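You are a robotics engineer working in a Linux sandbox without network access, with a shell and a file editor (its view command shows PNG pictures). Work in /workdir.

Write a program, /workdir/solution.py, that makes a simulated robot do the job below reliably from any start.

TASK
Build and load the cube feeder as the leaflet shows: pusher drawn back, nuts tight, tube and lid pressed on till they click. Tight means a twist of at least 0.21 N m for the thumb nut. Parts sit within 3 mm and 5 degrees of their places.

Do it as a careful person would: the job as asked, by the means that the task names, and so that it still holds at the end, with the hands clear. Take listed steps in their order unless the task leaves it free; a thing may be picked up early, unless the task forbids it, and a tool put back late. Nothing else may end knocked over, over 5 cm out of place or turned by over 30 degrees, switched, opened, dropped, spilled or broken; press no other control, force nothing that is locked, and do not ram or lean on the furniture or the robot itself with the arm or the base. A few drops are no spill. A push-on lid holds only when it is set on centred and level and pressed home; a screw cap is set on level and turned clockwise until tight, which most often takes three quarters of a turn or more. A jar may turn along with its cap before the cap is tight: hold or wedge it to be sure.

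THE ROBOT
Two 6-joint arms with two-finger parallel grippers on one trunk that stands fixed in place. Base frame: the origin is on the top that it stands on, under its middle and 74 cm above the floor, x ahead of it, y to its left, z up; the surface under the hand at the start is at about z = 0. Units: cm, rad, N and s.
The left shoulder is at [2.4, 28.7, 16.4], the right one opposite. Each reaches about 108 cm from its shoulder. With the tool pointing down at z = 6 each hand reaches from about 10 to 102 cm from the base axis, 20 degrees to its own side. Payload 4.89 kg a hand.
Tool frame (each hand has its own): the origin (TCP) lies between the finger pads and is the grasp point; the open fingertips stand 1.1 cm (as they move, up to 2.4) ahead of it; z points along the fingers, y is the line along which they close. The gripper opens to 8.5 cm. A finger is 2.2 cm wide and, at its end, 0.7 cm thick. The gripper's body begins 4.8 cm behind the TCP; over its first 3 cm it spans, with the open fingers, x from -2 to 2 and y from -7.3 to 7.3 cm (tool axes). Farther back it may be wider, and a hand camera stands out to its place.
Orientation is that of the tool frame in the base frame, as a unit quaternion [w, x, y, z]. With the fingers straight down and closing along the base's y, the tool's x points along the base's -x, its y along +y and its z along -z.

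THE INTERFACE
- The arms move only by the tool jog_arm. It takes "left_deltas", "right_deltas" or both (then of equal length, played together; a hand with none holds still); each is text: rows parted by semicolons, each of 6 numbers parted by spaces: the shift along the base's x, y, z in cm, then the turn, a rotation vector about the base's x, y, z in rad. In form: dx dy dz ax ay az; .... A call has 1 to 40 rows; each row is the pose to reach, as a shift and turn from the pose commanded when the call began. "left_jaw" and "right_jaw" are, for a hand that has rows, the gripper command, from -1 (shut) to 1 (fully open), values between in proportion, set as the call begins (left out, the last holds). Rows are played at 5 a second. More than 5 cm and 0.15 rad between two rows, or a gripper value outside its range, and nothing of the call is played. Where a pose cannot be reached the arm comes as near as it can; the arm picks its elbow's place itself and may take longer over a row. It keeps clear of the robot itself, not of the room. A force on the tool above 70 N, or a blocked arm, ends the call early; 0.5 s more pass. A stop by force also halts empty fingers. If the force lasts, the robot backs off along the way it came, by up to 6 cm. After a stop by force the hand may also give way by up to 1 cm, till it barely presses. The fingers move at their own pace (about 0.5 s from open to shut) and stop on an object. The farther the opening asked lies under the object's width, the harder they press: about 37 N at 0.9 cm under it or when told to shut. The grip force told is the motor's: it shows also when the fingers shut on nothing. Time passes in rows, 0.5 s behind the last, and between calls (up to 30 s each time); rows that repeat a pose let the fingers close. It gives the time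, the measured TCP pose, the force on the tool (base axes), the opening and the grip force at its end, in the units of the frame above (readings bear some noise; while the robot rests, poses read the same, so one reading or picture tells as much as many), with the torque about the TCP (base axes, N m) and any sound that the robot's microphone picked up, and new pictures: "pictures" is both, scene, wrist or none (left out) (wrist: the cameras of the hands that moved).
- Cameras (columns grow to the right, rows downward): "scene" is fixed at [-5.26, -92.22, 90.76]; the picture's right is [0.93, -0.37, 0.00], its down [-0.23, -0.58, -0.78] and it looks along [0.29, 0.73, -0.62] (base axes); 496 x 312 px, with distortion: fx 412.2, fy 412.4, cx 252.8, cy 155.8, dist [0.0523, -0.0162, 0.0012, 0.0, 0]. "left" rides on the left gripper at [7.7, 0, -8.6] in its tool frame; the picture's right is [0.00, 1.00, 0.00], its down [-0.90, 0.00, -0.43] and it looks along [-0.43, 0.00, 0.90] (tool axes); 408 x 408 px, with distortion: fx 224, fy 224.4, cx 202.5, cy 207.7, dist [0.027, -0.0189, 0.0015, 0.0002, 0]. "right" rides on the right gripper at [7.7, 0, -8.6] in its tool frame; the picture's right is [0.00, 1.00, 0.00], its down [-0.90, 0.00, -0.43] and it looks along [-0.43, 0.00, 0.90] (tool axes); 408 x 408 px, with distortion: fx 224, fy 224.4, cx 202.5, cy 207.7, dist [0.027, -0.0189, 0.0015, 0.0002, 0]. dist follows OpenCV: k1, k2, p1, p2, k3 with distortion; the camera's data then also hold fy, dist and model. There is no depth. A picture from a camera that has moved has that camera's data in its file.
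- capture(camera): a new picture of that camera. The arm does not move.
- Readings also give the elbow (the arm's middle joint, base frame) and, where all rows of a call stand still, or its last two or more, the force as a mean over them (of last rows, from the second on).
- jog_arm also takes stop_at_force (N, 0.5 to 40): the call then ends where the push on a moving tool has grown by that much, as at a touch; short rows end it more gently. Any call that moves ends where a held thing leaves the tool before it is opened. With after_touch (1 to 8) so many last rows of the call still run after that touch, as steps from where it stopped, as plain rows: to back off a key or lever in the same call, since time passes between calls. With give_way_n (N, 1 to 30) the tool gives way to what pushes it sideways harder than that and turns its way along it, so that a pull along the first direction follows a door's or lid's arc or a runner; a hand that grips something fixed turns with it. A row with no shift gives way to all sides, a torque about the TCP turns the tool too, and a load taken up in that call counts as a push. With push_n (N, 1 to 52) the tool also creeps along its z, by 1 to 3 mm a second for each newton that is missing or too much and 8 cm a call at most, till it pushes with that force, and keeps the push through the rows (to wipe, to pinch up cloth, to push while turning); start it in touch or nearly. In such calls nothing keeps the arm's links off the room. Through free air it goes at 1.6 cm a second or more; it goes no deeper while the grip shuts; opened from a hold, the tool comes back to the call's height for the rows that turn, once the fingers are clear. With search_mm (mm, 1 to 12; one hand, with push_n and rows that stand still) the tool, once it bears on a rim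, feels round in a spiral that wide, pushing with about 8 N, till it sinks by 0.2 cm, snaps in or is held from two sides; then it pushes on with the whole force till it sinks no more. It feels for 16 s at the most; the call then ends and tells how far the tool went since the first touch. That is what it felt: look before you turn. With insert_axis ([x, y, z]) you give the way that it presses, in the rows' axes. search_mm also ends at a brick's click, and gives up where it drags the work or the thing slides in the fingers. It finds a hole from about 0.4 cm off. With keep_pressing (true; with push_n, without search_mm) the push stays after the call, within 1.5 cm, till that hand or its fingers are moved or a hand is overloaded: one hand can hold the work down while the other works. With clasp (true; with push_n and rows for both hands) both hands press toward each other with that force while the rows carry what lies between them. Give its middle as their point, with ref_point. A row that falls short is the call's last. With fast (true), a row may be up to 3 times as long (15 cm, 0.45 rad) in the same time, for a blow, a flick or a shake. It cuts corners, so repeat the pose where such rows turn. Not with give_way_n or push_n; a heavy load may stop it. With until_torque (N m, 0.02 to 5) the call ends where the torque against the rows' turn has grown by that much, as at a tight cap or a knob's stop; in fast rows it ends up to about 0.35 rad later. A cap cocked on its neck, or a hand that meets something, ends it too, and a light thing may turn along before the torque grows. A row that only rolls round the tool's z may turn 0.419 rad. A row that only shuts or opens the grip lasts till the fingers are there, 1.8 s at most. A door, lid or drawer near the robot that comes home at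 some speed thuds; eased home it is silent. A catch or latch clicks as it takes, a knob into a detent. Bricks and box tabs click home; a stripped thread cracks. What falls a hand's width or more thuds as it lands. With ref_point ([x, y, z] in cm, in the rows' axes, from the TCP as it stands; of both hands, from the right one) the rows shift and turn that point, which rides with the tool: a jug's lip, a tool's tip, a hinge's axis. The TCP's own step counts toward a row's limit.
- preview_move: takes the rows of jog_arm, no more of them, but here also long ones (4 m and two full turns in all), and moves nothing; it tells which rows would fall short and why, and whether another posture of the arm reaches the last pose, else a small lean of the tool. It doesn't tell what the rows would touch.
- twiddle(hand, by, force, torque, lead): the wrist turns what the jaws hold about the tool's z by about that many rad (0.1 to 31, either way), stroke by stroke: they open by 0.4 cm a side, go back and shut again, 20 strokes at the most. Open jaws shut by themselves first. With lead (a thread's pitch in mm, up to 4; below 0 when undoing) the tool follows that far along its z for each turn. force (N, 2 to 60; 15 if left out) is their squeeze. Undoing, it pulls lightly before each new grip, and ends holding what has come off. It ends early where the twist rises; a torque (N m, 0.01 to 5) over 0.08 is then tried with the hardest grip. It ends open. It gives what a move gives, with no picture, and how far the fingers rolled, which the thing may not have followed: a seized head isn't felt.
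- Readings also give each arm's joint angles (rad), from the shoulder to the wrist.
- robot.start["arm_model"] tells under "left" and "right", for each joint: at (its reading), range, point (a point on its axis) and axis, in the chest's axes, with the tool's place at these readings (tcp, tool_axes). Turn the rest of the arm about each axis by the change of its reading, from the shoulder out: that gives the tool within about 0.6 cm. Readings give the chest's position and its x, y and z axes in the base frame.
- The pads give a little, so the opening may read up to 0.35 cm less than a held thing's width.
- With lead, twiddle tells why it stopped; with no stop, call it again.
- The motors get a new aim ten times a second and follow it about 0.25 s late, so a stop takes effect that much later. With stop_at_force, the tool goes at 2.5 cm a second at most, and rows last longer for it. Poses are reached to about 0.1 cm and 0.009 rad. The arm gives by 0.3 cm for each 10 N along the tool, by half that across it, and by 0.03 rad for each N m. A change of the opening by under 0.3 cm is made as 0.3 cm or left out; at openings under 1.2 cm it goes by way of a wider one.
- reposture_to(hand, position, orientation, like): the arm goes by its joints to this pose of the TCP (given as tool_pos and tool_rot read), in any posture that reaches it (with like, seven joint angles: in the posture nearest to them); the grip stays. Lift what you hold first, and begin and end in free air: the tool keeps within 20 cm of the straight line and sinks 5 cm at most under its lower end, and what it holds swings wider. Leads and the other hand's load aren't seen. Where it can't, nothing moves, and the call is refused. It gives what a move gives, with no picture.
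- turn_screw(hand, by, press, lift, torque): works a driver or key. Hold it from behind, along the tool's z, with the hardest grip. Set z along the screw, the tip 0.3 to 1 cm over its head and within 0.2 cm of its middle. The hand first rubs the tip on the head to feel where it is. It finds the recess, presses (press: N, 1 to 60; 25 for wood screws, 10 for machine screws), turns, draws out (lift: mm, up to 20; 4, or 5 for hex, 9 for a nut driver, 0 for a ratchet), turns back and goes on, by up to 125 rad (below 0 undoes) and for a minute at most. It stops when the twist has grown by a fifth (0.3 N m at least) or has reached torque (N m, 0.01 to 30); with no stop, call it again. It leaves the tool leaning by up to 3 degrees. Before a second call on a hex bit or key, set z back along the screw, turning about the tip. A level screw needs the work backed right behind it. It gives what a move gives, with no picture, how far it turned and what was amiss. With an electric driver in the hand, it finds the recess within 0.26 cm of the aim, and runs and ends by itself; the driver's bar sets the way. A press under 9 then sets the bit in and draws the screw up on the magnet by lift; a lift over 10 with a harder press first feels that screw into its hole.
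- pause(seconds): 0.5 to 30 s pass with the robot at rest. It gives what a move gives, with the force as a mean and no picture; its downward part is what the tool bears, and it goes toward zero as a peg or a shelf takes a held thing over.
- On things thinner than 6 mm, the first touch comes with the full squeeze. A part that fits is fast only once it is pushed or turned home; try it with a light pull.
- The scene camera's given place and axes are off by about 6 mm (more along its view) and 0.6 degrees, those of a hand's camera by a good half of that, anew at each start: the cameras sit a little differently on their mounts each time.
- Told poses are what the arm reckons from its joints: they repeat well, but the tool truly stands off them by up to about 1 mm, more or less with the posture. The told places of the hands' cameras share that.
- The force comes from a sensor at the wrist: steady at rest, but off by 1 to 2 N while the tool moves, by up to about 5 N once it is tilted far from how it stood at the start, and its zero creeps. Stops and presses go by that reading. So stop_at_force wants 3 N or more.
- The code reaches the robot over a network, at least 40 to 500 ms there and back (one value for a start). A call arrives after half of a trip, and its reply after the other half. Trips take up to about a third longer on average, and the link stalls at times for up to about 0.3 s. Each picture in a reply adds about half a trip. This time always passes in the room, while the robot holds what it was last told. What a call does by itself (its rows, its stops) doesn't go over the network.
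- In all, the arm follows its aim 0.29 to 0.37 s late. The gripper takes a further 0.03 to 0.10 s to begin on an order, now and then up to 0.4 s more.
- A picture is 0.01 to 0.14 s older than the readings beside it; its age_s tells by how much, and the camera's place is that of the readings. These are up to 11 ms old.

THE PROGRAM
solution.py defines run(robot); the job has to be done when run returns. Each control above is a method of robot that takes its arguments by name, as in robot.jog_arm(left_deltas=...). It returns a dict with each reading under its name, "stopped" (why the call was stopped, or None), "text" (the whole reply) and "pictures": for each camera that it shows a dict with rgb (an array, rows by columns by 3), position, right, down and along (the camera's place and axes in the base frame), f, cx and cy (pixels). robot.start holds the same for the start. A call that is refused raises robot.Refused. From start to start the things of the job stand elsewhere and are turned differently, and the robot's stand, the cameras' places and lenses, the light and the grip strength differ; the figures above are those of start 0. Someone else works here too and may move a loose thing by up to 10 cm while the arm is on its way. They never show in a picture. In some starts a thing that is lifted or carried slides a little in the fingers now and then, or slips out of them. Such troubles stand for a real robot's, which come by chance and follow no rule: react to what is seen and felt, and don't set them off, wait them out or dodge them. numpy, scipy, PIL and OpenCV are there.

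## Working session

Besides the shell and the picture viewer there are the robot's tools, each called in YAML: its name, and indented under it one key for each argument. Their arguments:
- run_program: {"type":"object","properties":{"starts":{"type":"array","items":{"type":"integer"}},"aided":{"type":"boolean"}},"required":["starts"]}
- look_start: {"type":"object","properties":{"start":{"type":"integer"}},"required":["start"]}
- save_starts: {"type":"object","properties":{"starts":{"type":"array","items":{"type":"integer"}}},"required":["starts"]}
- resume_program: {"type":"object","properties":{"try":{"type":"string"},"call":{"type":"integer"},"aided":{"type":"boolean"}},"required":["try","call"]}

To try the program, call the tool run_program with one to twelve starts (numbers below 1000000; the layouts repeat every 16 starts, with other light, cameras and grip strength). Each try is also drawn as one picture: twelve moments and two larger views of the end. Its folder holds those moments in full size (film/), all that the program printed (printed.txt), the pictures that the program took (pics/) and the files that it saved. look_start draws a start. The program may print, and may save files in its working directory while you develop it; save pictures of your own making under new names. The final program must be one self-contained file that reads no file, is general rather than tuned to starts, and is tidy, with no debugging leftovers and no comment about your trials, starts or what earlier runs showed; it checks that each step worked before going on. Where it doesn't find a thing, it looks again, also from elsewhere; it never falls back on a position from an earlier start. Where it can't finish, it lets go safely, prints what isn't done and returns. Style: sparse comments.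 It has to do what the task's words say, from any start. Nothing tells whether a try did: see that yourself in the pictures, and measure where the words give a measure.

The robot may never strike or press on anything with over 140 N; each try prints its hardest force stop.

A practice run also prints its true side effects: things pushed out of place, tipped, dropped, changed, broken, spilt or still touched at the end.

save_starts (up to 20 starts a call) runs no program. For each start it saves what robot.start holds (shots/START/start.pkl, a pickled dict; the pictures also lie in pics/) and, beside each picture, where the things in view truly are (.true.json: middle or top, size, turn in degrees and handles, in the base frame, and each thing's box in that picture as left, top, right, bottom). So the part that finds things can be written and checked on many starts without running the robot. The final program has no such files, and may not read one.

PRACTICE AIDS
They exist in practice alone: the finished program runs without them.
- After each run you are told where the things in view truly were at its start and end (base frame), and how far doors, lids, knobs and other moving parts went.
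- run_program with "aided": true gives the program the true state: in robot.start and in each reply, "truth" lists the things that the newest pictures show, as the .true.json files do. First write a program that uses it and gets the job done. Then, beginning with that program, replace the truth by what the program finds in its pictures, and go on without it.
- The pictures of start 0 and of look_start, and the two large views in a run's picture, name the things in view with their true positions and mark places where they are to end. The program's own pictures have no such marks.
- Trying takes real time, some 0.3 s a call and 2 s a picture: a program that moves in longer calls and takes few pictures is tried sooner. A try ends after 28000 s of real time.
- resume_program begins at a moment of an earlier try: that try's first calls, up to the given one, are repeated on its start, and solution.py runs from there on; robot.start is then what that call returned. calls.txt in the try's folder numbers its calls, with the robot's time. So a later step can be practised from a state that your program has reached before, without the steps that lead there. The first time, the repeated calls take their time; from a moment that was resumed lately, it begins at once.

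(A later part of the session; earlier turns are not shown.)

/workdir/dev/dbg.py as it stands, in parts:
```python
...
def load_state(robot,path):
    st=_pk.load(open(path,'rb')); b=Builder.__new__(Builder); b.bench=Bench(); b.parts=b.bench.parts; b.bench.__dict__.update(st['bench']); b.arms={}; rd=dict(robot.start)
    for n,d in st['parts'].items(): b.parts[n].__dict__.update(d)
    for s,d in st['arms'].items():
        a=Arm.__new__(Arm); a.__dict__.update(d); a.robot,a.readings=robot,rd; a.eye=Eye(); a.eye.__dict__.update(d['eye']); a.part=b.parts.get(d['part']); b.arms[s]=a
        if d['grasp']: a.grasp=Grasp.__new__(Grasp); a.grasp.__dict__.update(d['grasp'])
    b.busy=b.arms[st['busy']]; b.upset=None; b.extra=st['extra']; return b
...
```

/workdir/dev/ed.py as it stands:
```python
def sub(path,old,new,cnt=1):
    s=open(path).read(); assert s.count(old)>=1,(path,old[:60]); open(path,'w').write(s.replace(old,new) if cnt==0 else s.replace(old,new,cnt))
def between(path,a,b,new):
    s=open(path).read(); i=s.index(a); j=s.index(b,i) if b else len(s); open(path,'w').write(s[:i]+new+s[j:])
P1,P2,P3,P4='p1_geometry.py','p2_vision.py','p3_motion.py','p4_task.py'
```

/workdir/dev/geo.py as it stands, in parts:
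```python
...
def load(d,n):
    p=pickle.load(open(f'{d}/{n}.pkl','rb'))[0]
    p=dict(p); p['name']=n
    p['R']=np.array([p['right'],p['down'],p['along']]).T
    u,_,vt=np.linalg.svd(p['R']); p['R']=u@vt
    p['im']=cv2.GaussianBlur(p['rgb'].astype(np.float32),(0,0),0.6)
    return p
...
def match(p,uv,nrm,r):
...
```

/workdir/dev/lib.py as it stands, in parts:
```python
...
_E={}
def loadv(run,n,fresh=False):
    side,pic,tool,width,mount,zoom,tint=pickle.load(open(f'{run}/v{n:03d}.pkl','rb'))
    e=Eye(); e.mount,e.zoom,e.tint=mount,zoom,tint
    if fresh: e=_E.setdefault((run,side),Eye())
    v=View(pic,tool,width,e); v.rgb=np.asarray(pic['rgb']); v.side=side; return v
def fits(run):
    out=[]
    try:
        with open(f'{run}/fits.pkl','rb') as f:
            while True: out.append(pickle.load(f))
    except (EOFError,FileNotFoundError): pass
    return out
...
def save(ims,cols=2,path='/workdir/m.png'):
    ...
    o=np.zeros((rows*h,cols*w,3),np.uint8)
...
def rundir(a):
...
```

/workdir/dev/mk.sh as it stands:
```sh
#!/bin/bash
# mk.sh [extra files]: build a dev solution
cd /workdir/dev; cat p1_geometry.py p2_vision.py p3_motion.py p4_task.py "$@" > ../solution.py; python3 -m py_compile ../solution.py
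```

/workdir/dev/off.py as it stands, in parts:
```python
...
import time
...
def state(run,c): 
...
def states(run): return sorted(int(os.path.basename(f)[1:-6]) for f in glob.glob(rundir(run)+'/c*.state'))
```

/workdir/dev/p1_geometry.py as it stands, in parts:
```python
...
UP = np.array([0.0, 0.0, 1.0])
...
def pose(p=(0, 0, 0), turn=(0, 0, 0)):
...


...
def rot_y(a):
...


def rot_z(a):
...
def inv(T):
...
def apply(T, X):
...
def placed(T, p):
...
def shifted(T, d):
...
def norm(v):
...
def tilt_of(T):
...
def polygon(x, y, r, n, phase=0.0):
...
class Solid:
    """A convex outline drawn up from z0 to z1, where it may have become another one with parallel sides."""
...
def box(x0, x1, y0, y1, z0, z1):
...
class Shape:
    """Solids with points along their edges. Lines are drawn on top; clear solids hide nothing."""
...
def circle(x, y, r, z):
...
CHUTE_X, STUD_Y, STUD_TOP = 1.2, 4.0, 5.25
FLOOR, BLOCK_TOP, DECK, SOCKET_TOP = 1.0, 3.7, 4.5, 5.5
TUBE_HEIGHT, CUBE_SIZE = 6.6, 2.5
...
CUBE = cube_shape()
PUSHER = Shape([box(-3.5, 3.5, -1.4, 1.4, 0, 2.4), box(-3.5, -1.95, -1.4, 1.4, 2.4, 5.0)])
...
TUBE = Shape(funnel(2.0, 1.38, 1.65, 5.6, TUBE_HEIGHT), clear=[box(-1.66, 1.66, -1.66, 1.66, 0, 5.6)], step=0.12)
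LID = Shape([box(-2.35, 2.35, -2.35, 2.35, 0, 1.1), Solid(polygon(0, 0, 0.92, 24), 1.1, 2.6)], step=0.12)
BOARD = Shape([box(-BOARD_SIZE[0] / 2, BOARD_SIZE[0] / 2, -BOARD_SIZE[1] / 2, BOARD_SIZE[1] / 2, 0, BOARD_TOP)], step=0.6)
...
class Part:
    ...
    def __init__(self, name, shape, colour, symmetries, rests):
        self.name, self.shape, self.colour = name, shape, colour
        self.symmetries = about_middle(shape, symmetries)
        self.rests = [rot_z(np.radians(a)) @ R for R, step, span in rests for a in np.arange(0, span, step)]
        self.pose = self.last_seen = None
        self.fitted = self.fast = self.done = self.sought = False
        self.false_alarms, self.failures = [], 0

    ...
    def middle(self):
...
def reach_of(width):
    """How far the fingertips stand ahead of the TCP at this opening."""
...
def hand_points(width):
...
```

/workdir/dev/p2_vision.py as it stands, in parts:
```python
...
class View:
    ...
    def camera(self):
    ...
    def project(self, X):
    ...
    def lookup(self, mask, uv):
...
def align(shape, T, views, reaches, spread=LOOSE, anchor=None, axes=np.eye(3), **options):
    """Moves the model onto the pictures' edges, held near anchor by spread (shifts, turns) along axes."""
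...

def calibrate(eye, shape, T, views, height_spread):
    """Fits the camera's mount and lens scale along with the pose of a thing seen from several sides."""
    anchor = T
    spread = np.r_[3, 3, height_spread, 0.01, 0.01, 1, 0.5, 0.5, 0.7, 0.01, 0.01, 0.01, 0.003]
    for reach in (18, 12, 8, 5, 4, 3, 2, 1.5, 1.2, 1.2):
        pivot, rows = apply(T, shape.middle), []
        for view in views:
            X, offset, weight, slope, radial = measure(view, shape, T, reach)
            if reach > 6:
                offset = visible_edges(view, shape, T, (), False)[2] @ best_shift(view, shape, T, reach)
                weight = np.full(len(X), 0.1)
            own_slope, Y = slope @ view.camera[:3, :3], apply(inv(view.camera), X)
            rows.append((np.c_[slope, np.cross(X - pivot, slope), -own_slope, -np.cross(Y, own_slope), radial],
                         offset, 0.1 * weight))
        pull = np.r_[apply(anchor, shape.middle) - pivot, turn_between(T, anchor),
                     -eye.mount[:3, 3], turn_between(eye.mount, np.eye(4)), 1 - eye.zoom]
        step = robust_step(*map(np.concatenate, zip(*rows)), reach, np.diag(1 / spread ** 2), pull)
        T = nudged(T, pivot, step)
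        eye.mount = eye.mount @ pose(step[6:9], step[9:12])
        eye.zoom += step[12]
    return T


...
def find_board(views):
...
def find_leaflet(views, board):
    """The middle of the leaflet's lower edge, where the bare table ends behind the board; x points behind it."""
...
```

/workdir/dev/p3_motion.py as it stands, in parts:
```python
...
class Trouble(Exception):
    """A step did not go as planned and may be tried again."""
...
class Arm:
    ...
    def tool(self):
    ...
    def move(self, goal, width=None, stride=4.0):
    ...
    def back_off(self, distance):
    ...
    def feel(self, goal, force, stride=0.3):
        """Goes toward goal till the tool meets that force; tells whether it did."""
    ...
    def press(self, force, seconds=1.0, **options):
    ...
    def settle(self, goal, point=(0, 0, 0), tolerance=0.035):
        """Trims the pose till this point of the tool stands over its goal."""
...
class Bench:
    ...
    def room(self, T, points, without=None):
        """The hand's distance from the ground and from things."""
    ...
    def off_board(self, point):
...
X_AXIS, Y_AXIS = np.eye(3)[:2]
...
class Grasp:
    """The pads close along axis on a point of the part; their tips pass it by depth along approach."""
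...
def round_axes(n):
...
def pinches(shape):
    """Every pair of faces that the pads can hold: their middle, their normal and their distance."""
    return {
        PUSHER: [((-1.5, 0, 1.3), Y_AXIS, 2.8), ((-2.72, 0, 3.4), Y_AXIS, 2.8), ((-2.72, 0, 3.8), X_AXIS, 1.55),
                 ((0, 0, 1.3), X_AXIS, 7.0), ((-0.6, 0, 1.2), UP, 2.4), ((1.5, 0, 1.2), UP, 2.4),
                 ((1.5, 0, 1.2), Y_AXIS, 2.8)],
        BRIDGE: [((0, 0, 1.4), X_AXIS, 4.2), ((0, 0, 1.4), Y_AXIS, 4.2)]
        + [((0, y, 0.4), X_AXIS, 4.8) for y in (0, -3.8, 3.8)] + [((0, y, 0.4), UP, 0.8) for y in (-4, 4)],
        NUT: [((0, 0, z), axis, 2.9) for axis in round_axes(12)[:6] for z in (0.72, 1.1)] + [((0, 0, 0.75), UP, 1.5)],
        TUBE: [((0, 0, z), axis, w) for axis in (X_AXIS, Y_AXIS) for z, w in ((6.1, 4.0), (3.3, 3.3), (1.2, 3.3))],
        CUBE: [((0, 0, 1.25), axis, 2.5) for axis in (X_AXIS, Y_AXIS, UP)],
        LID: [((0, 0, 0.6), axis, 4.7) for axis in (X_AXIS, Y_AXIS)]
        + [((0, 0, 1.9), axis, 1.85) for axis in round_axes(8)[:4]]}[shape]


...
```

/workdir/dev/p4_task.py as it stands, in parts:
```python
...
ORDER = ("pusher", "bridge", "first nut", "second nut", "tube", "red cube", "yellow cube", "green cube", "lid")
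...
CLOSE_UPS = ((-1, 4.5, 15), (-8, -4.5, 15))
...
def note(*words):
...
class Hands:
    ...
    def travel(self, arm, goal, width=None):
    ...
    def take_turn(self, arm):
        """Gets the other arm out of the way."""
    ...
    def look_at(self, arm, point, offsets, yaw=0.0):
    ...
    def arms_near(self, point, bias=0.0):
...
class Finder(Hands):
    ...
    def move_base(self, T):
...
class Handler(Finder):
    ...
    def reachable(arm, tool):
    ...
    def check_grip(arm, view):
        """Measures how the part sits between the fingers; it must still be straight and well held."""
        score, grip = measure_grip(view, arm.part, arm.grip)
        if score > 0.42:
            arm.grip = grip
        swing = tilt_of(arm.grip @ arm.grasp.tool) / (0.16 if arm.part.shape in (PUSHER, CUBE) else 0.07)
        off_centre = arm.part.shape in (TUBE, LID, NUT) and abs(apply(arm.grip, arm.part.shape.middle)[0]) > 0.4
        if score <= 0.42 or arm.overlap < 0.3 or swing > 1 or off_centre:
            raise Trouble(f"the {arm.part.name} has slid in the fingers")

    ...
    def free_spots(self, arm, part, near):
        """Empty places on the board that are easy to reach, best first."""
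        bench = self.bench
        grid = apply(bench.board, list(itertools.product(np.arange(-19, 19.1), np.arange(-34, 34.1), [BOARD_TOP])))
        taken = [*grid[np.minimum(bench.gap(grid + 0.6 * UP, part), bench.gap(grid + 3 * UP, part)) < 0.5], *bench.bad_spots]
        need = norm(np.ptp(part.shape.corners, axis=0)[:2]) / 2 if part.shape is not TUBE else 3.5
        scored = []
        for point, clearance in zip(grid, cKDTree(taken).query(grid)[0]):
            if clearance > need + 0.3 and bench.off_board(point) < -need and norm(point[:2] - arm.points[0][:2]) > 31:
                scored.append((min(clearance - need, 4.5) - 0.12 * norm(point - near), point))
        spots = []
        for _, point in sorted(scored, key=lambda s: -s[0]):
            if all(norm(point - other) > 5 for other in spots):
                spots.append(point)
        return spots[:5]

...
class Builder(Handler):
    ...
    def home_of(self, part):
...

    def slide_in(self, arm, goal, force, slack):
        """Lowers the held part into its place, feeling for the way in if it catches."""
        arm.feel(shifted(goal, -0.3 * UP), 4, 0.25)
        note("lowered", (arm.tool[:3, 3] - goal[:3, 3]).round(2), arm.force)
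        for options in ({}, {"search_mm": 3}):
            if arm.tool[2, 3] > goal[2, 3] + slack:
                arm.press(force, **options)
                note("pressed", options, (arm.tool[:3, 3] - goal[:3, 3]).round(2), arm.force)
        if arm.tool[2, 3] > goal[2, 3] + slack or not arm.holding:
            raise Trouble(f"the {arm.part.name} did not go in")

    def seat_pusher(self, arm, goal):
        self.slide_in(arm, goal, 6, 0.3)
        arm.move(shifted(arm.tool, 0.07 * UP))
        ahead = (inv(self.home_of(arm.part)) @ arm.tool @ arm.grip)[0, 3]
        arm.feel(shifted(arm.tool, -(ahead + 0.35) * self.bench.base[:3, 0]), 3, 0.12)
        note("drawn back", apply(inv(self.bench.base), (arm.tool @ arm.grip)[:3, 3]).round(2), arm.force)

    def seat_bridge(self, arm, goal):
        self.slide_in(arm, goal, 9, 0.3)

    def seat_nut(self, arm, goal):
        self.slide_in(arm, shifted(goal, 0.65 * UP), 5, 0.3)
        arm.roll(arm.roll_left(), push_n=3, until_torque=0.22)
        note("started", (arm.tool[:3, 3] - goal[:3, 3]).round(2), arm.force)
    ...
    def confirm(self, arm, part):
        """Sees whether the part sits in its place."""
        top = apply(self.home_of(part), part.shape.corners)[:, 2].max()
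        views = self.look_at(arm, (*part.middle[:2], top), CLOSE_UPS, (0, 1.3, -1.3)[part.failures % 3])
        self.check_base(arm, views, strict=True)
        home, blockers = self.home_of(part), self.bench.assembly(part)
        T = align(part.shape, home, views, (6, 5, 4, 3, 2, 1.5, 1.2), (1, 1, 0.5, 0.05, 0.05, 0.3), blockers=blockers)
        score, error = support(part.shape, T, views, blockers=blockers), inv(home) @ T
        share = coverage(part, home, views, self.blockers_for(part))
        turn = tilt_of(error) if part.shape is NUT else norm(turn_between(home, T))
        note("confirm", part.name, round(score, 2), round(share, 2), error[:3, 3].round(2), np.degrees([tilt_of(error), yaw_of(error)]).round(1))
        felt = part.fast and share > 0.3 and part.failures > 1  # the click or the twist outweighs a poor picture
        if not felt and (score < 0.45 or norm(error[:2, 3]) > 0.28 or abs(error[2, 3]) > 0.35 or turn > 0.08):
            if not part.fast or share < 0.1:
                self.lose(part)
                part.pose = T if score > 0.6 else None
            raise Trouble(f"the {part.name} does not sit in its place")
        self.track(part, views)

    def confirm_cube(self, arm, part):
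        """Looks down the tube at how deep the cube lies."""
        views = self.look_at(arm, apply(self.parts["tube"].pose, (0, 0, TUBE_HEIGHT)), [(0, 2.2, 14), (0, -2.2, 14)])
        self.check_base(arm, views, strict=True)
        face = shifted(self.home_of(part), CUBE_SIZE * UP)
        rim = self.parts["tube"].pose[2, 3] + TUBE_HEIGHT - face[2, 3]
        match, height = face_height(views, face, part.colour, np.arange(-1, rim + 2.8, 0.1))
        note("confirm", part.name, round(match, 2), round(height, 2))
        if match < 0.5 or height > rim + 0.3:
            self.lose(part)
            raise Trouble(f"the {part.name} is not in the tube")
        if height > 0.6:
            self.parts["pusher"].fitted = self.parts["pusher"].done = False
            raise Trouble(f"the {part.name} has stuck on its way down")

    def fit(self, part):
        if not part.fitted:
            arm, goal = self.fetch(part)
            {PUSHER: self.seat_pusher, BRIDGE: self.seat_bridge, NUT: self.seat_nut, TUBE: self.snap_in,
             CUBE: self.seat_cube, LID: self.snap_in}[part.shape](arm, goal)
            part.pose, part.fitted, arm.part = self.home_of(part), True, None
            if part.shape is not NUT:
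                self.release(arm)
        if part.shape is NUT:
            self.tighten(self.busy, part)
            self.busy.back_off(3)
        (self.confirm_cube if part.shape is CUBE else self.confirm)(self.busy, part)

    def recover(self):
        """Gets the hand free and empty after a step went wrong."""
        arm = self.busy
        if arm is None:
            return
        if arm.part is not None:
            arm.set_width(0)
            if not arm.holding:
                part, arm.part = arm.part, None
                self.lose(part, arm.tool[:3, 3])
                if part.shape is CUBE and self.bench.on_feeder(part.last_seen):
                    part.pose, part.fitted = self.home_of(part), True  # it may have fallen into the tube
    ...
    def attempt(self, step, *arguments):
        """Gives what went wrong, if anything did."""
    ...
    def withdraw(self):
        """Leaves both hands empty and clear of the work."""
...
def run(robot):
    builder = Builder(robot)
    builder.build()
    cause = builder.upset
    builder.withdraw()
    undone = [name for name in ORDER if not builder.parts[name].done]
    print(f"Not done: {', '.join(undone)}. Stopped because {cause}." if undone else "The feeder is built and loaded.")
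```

```bash
cd /workdir/dev; python3 - <<'E'
from ed import *
sub(P1,"LID = Shape([box(-2.35, 2.35, -2.35, 2.35, 0, 1.1), Solid(polygon(0, 0, 0.92, 24), 1.1, 2.6)], step=0.12)",
 "LID = Shape([box(-2.33, 2.33, -2.33, 2.33, 0, 1.15), Solid(polygon(0, 0, 0.97, 24), 1.15, 2.42)],\n            [box(-2.03, 2.03, -2.03, 2.03, 0, 1).corners[:4]], step=0.12)")
sub(P3,"[((0, 0, 1.9), axis, 1.85) for axis in round_axes(8)[:4]]","[((0, 0, 1.85), axis, 1.95) for axis in round_axes(8)[:4]]")
sub(P2,"def calibrate(eye",'''def dimple_offset(views, T):
    """How far along T's x the dimple in a cube's upper face lies, or None where none shows."""
    found = []
    for view in views:
        light = view.image.mean(2)
        for x, y in itertools.product(np.arange(-0.4, 1.1, 0.04), np.arange(-0.3, 0.31, 0.06)):
            ring, core = (cv2.remap(light, view.project(apply(T, circle(x, y, r, 0)))[None].astype(np.float32), None,
                                    cv2.INTER_LINEAR)[0] for r in (0.46, 0.27))
            found.append((np.sort(ring)[:4].mean() / core.mean(), x))
    contrast, x = max(found)
    note("dimple", round(contrast, 2), round(x, 2))
    return x if contrast > 1.15 else None


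def calibrate(eye''')
sub(P4,'''            if clearance > need + 0.3 and bench.off_board(point) < -need and norm(point[:2] - arm.points[0][:2]) > 31:
                scored.append((min(clearance - need, 4.5) - 0.12 * norm(point - near), point))
''','''            inside = -bench.off_board(point) - need
            if clearance > need + 0.3 and inside > 0 and norm(point[:2] - arm.points[0][:2]) > 31:
                scored.append((min(clearance - need, inside + 2, 4.5) - 0.12 * norm(point - near), point))
''')
sub(P4,'''        swing = tilt_of(arm.grip @ arm.grasp.tool) / (0.16 if arm.part.shape in (PUSHER, CUBE) else 0.07)
''','''        swing = tilt_of(arm.grip @ arm.grasp.tool) / (0.16 if arm.part.shape is PUSHER else 0.07)
''')
between(P4,"    def slide_in(","    def seat_bridge",'''    def slide_in(self, arm, goal, force, slack):
        """Lowers the held part into its place, feeling for the way in if it catches."""
        arm.feel(shifted(goal, -0.3 * UP), 4, 0.25)
        note("lowered", (arm.tool[:3, 3] - goal[:3, 3]).round(2), arm.force)
        for options in ({}, {"search_mm": 3}):
            if arm.tool[2, 3] > goal[2, 3] + slack:
                arm.press(force, **options)
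                note("pressed", options, (arm.tool[:3, 3] - goal[:3, 3]).round(2), arm.force)
            if arm.tool[2, 3] > goal[2, 3] + slack and arm.force[2] < force / 2:
                arm.feel(placed(arm.tool, (*arm.tool[:2, 3], goal[2, 3] - 0.3)), 4, 0.25)
                note("lowered again", (arm.tool[:3, 3] - goal[:3, 3]).round(2), arm.force)
        if arm.tool[2, 3] > goal[2, 3] + slack or not arm.holding:
            raise Trouble(f"the {arm.part.name} did not go in")

    def seat_pusher(self, arm, goal):
        self.slide_in(arm, goal, 6, 0.3)
        arm.move(shifted(arm.tool, 0.07 * UP))
        for force in (3, 5):
            ahead = (inv(self.home_of(arm.part)) @ arm.tool @ arm.grip)[0, 3]
            if ahead > 0.08:
                arm.feel(shifted(arm.tool, -(ahead + 0.3) * self.bench.base[:3, 0]), force, 0.12)
                note("drawn back", apply(inv(self.bench.base), (arm.tool @ arm.grip)[:3, 3]).round(2), arm.force)

''')
sub(P4,'''        T = align(part.shape, home, views, (6, 5, 4, 3, 2, 1.5, 1.2), (1, 1, 0.5, 0.05, 0.05, 0.3), blockers=blockers)
''','''        spread = (1, 0.02, 0.01, 0.002, 0.002, 0.01) if part.shape is PUSHER else (1, 1, 0.5, 0.05, 0.05, 0.3)
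        T = align(part.shape, home, views, (6, 5, 4, 3, 2, 1.5, 1.2), spread, axes=home[:3, :3], blockers=blockers)
''')
sub(P4,'''        views = self.look_at(arm, (*part.middle[:2], top), CLOSE_UPS, (0, 1.3, -1.3)[part.failures % 3])
''','''        aim = apply(part.pose, (-4, 0, 0)) if part.shape is PUSHER else part.middle
        offsets = [(-1, 4, 15), (-2, -4, 15)] if part.shape is PUSHER else CLOSE_UPS
        views = self.look_at(arm, (*aim[:2], top), offsets, (0, 1.3, -1.3)[part.failures % 3])
''')
sub(P4,'''            raise Trouble(f"the {part.name} has stuck on its way down")
''','''            raise Trouble(f"the {part.name} has stuck on its way down")
        if part.name == "red cube":
            ahead = dimple_offset(views, shifted(face, height * UP))
            part.astray = ahead is None or ahead > 0.26
            if part.astray and part.failures < 4 and self.nudge_back(part, ahead or 1.7):
                raise Trouble(f"the {part.name} had bounced toward the outlet")

    def nudge_back(self, part, ahead):
        """Pushes the lowest cube back under the tube with the shut fingertips, if the hand can get there."""
        behind_fingers = hand_points(0)[hand_points(0)[:, 2] < -1.5]
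        for lean, arm, sense in itertools.product((0.85, 0.75, 0.62), self.arms_near(part.middle), (1, -1)):
            tip = (CHUTE_X + CUBE_SIZE / 2 + 1.1 * np.cos(lean), 0, FLOOR + 0.17 + 1.1 * np.sin(lean))
            end = self.bench.base @ Grasp(tip, sense * Y_AXIS, 0, -apply(rot_y(lean), UP), 0).tool
            start = shifted(end, (ahead + 0.6) * self.bench.base[:3, 0])
            if all(min(self.bench.room(T, behind_fingers)) > 0.1 and self.reachable(arm, T) for T in (start, end)):
                self.take_turn(arm)
                self.travel(arm, start @ pose((0, 0, -4)), 0)
                if not arm.feel(start, 4):
                    arm.settle(start, (0, 0, reach_of(0)))
                    arm.feel(end, 3, 0.12)
                    note("nudged", lean, sense, (arm.tool[:3, 3] - end[:3, 3]).round(2), arm.force)
                    arm.move(start, stride=1.0)
                arm.back_off(4)
                return True
        return False
''')
sub(P1,"self.fitted = self.fast = self.done = self.sought = False","self.fitted = self.fast = self.done = self.sought = self.astray = False")
sub(P4,'''    undone = [name for name in ORDER if not builder.parts[name].done]
''','''    undone = [name for name in ORDER if not builder.parts[name].done]
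    if builder.parts["red cube"].astray:
        print("The red cube lies over 3 mm toward the outlet and could not be pushed back.")
''')
E
cat > t13.py <<'E'
from off import *
import re
for run in sorted(glob.glob('/workdir/runs/02[12]_*')):
    for l in open(run+'/log.txt'):
        m=re.match(r'\[c(\d+) v(\d+) .*confirm red cube \S+ (\S+)',l)
        if m:
            n=int(m[2]); B=[T for k,T,vs,s in fits(run) if k=='BASE' and n in vs][-1]
            print(run[-12:],end=' '); dimple_offset([loadv(run,n-1),loadv(run,n)],B@pose((CHUTE_X,0,FLOOR+2.5+float(m[3]))))
# feasibility over base yaws
for run in ('022_start6','022_start12','022_start9'):
    b=state(run,states(run)[-3]); out=''
    for yaw in range(0,360,20):
        b.move_base(placed(rot_z(np.radians(yaw)),b.bench.base[:3,3])); ok='-'
        bf=hand_points(0)[hand_points(0)[:,2]<-1.5]; b.parts['lid'].pose=None; b.parts['lid'].fitted=False
        for lean,arm,sense in itertools.product((0.85,0.75,0.62),b.arms.values(),(1,-1)):
            tip=(CHUTE_X+CUBE_SIZE/2+1.1*np.cos(lean),0,FLOOR+0.17+1.1*np.sin(lean)); end=b.bench.base@Grasp(tip,sense*Y_AXIS,0,-apply(rot_y(lean),UP),0).tool
            start=shifted(end,1.4*b.bench.base[:3,0])
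            if all(min(b.bench.room(T,bf))>0.1 and b.reachable(arm,T) for T in(start,end)): ok=str(int(lean*10)); break
        out+=ok
    print(run,out)
E
python3 t13.py; ls ../runs/022_start12/c3[45]*.state
```

```text
/021_start12 dimple 1.82 -0.08
/021_start14 dimple 2.3 0.08
s/021_start6 dimple 2.07 0.04
s/021_start9 dimple 1.91 -0.04
/022_start12 dimple 1.74 0.84
/022_start14 dimple 2.24 0.04
s/022_start6 dimple 1.96 0.04
s/022_start9 dimple 1.88 -0.08
022_start6 -67887-6---7678876
022_start12 --6888887-8778886-
022_start9 -6788888666--88876
../runs/022_start12/c344.state
../runs/022_start12/c348.state
../runs/022_start12/c351.state
../runs/022_start12/c355.state
```

```bash
cd /workdir/dev; cat > x1.py <<'E'

def run(robot):
    b=load_state(robot,'/workdir/runs/022_start12/c351.state')
    for p in b.parts.values(): p.astray=False
    p=b.parts['red cube']
    for k in range(3):
        if not b.attempt(b.fit,p): break
        p.failures+=1
    b.withdraw()
E
./mk.sh dbg.py x1.py
```

```text
(no output)
```

resume_program:
  try: "022_start12"
  call: 351

```text
start 12: the program ran to its end; ended at 703 s after 17 calls; force stops 0; side effects: none; picture: runs/023_start12/film.png
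truly, at the start (base frame, cm): feeder base middle [40.2, -2.0, 3.8], turned 146.0 degrees; pusher middle [45.3, 22.2, 3.7], turned 123.0 degrees; bridge plate middle [27.1, 27.7, 2.1], turned -118.0 degrees; test cube middle [20.1, -12.8, 1.3], turned -139.0 degrees; test cube middle [41.7, -20.0, 2.5], turned 111.0 degrees; test cube middle [24.7, -3.9, 2.5], turned -77.0 degrees; thumb nut middle [26.9, 7.8, 2.0], turned 13.0 degrees; thumb nut middle [44.9, 13.7, 2.0], turned -167.0 degrees; cube tube middle [47.3, -15.5, 4.5], turned 160.0 degrees; tube lid middle [35.6, -26.0, 2.5], turned 18.0 degrees; feeder leaflet middle [62.4, 0.7, 13.3], turned -89.0 degrees; blue plug middle [54.2, 37.7, 0.7], turned -15.0 degrees; blue plug middle [50.8, 37.7, 0.7], turned -176.0 degrees; green plug middle [47.2, 37.7, 0.7], turned -5.0 degrees; green plug middle [43.8, 37.7, 0.7], turned -64.0 degrees; white plug middle [40.2, 37.7, 0.7], turned -5.0 degrees
truly, at the end (base frame, cm): feeder base middle [40.1, -1.9, 3.8], turned 146.0 degrees; pusher middle [43.2, -4.0, 4.7], turned 146.0 degrees; bridge plate middle [39.1, -1.3, 5.8], turned -34.0 degrees; test cube middle [39.0, -1.4, 3.5], turned 1.0 degrees; test cube middle [41.7, -20.0, 2.5], turned 111.0 degrees; test cube middle [24.7, -3.9, 2.5], turned -77.0 degrees; thumb nut middle [41.3, 2.1, 6.4], turned 11.0 degrees; thumb nut middle [36.9, -4.6, 6.4], turned -172.0 degrees; cube tube middle [39.1, -1.3, 9.0], turned 146.0 degrees; tube lid middle [34.1, -30.3, 1.6], turned 10.0 degrees; green t-shirt middle [34.0, -54.3, 2.5], its own corners (two of the hem, then the upper outer ends) [[37.8, -55.8, 0.2], [33.7, -50.9, 3.9], [31.8, -43.6, 1.8], [39.2, -64.8, 0.1]], the middle of its top edge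 [22.1, -49.0, 0.5], 23% lying open; white plug middle [40.2, 37.7, 0.7], turned -5.0 degrees; white plug middle [36.8, 37.7, 0.7], turned -64.0 degrees; green plug middle [43.8, 37.7, 0.7], turned -64.0 degrees; white lead middle [38.5, 49.4, 0.2]; green lead middle [45.5, 49.4, 0.2]
[c11] the red cube had bounced toward the outlet
```

```bash
cd /workdir/dev; cut -c1-170 ../runs/023_start12/log.txt; python3 sv.py 023_start12 3 2 crop=130,20,280,170 raw 2 3
```

```text
[c4 v1 672s] base 0.86 [-0.064  0.076  0.001] 0.02
[c4 v1 672s] confirm red cube 0.99 0.3
[c4 v1 672s] dimple 1.75 0.84
[c9 v1 687s] nudged 0.85 1 [-0.03  0.01 -0.02] [ 0.9 -3.1 -1.5]
[c11 v1 689s] TROUBLE the red cube had bounced toward the outlet
[c16 v3 698s] base 0.85 [ 0.016  0.001 -0.   ] 0.02
[c16 v3 698s] confirm red cube 0.99 -0.0
[c16 v3 698s] dimple 1.88 -0.0
```

View /workdir/m.png

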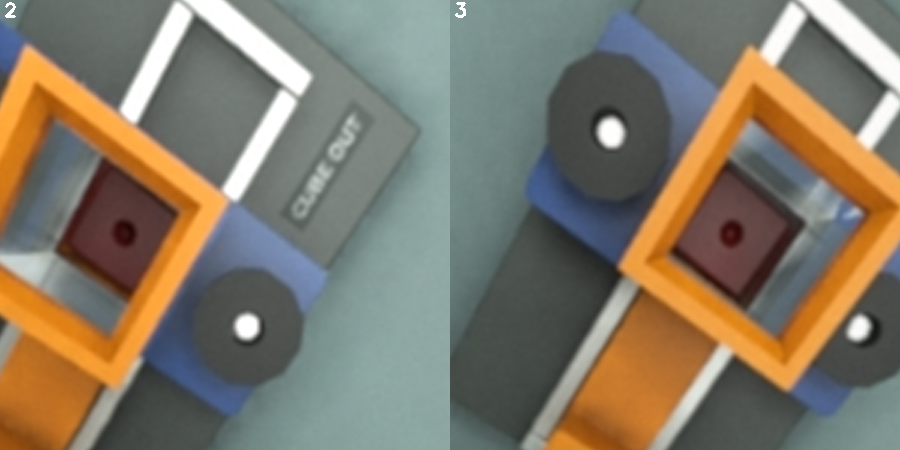

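```bash
cd /workdir/dev; cat > t14.py <<'E'
from off import *
ims=[]
run=rundir('023_start12')
for n in(0,1,2,3):
    B=[T for k,T,vs,s in fits(run) if k=='BASE' and n in vs][-1]; v=loadv(run,n); T=B@pose((CHUTE_X,0,FLOOR+2.5))
    g=np.array(list(itertools.product(np.arange(2,-2,-.0125),np.arange(2,-2,-.0125),[0])))
    im=cv2.remap(v.rgb,v.project(apply(T,g)).reshape(320,320,2).astype(np.float32),None,cv2.INTER_CUBIC)
    im=np.clip(im*1.8,0,255).astype(np.uint8); cv2.rectangle(im,(60,60),(260,260),(0,255,0),1); ims.append(im[:,10:310])
save(ims,4)
E
python3 t14.py
```

```text
(no output)
```

View /workdir/m.png

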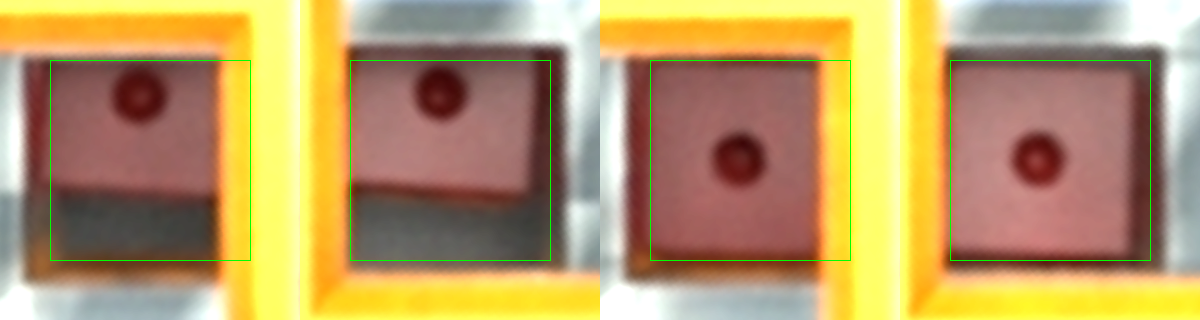

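```bash
cd /workdir/dev; cat > t15.py <<'E'
from off import *
ims=[]
for run in ['019_start11','019_start4','019_start8','021_start2','021_start6','021_start9','021_start12','021_start13','021_start14']:
    r=rundir(run); _E.clear(); vs=[loadv(r,n,True) for n in range(4)]; L=find_leaflet(vs,find_board(vs))
    s,y=np.meshgrid(np.arange(22,-1,-.12),np.arange(23,-23,-.12),indexing='ij')
    X=apply(L,np.c_[s.ravel()*.45,y.ravel(),s.ravel()*.89]); o=np.zeros((X.shape[0],3)); w=np.zeros(len(X))
    for v in vs:
        uv=v.project(X); k=v.lookup(v.free,uv)/np.linalg.norm(X-v.camera[:3,3],axis=1)
        im=cv2.remap(v.rgb,uv.reshape(*s.shape,2).astype(np.float32),None,cv2.INTER_CUBIC).reshape(-1,3); o[k>w]=im[k>w]; w=np.maximum(w,k)
    ims.append(o.reshape(*s.shape,3).astype(np.uint8))
save(ims,3)
E
python3 t15.py
```

```text
Traceback (most recent call last):
  File "/workdir/dev/t15.py", line 4, in <module>
    r=rundir(run); _E.clear(); vs=[loadv(r,n,True) for n in range(4)]; L=find_leaflet(vs,find_board(vs))
                   ^^
NameError: name '_E' is not defined
```

View /workdir/m.png

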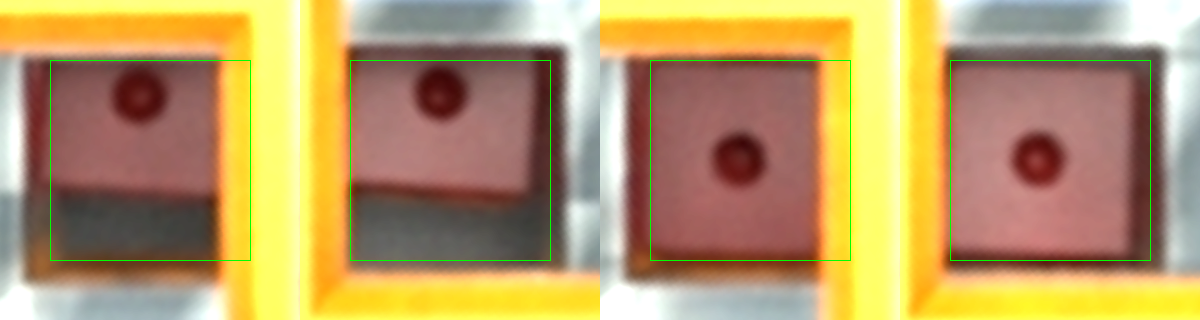

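```bash
cd /workdir/dev; sed -i 's/_E.clear(); //' t15.py; python3 t15.py
```

```text
(no output)
```

View /workdir/m.png

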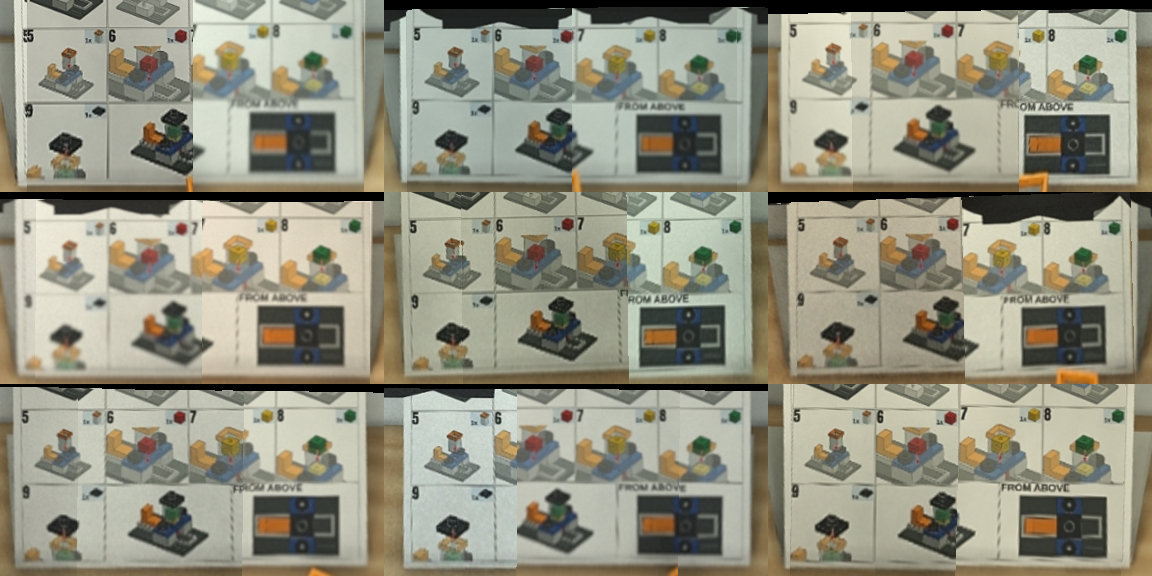

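```bash
cd /workdir/dev; cat > t16.py <<'E'
from off import *
cands=[]
for run in ['022_start6','022_start9','022_start12','022_start14','021_start6','021_start13']:
    r=rundir(run); L=state(run,states(run)[0]).bench.leaflet
    X=apply(L,[(s*.45,y,s*.89) for s in(18,21,24) for y in(-2,-8,-14,-19)])
    for f in sorted(glob.glob(r+'/v*.pkl'))[:140]:
        n=int(f[-7:-4]); side,pic,tool,*_=pickle.load(open(f,'rb'))
        Y=(X-pic['position'])@np.array([pic['right'],pic['down'],pic['along']]).T
        ok=(np.abs(Y[:,:2]/Y[:,2:])<.85).all(1)&(Y[:,2]>0)&(Y[:,1]/Y[:,2]<.2)
        if ok.mean()>.6: cands.append((ok.mean()/Y[:,2].mean(),r,n,L))
cands.sort(key=lambda c:-c[0]); print([(c[1][-10:],c[2],round(c[0],3)) for c in cands[:6]]); ims=[]
for _,r,n,L in cands[:2]:
    v=loadv(r,n); s,y=np.meshgrid(np.arange(27,14,-.04),np.arange(6,-23,-.04),indexing='ij')
    X=apply(L,np.c_[s.ravel()*.45,y.ravel(),s.ravel()*.89]); ims.append(cv2.remap(v.rgb,v.project(X).reshape(*s.shape,2).astype(np.float32),None,cv2.INTER_CUBIC))
save(ims,1) if ims else 0
E
python3 t16.py; ls ../runs/00[2-6]*/ | head -40
```

```text
[]
../runs/002_start7/:
pics

../runs/003_start10/:
calls.txt
film
film.png
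pics
printed.txt
solution.py

../runs/004_start10/:
base_a.pkl
base_b.pkl
base_c.pkl
base_top.pkl
base_top2.pkl
base_top3.pkl
bridge_a.pkl
bridge_top.pkl
calls.txt
cube_a.pkl
film
film.png
lid_a.pkl
lid_top.pkl
nut2_a.pkl
nut2_top.pkl
nut_a.pkl
nut_top.pkl
pics
printed.txt
pusher_a.pkl
pusher_top.pkl
solution.py
tube_a.pkl
tube_top.pkl

../runs/005_start10/:
calls.txt
```

View /workdir/m.png

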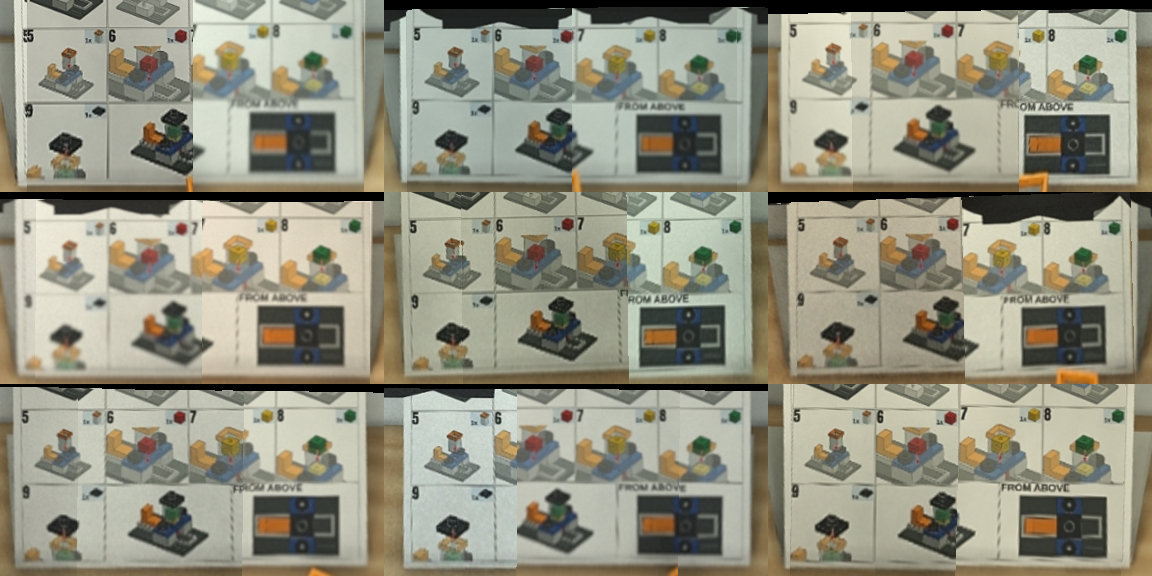

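```bash
cd /workdir/dev; ls ../runs/003_start10/pics/*.png | xargs -n1 basename | tr '\n' ' '; python3 - <<'E'
import cv2,glob,numpy as np
fs=[f for f in sorted(glob.glob('/workdir/runs/003_start10/pics/*.png')) if 'scene' not in f][:12]
ims=[cv2.resize(cv2.imread(f),(204,204),interpolation=cv2.INTER_AREA) for f in fs]
for i,f in zip(ims,fs): cv2.putText(i,f[-13:],(2,12),0,.4,(0,0,255))
while len(ims)%6: ims.append(ims[0]*0)
cv2.imwrite('/workdir/m.png',np.vstack([np.hstack(ims[k:k+6]) for k in range(0,len(ims),6)]))
E
```

```text
000_left.png 000_right.png 000_scene.png 003_right.png 005_right.png 006_right.png 007_right.png 009_right.png 010_right.png 011_right.png 013_right.png 014_right.png 
```

View /workdir/m.png

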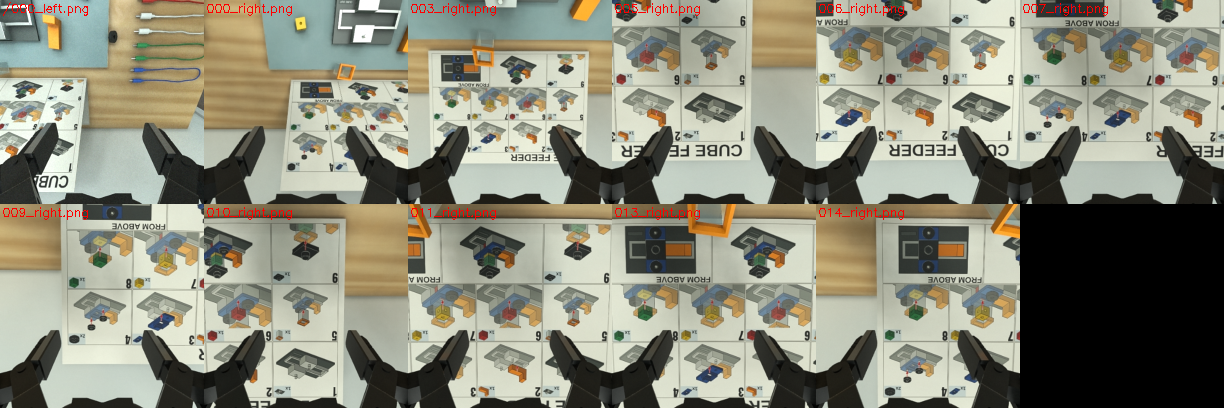

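```bash
cd /workdir/dev; : > x1.py; ./mk.sh dbg.py x1.py; rm -rf ../runs/020_* ; df -h /workdir | tail -1
```

```text
/dev/vda        252G  3.6G   78G   5% /
```

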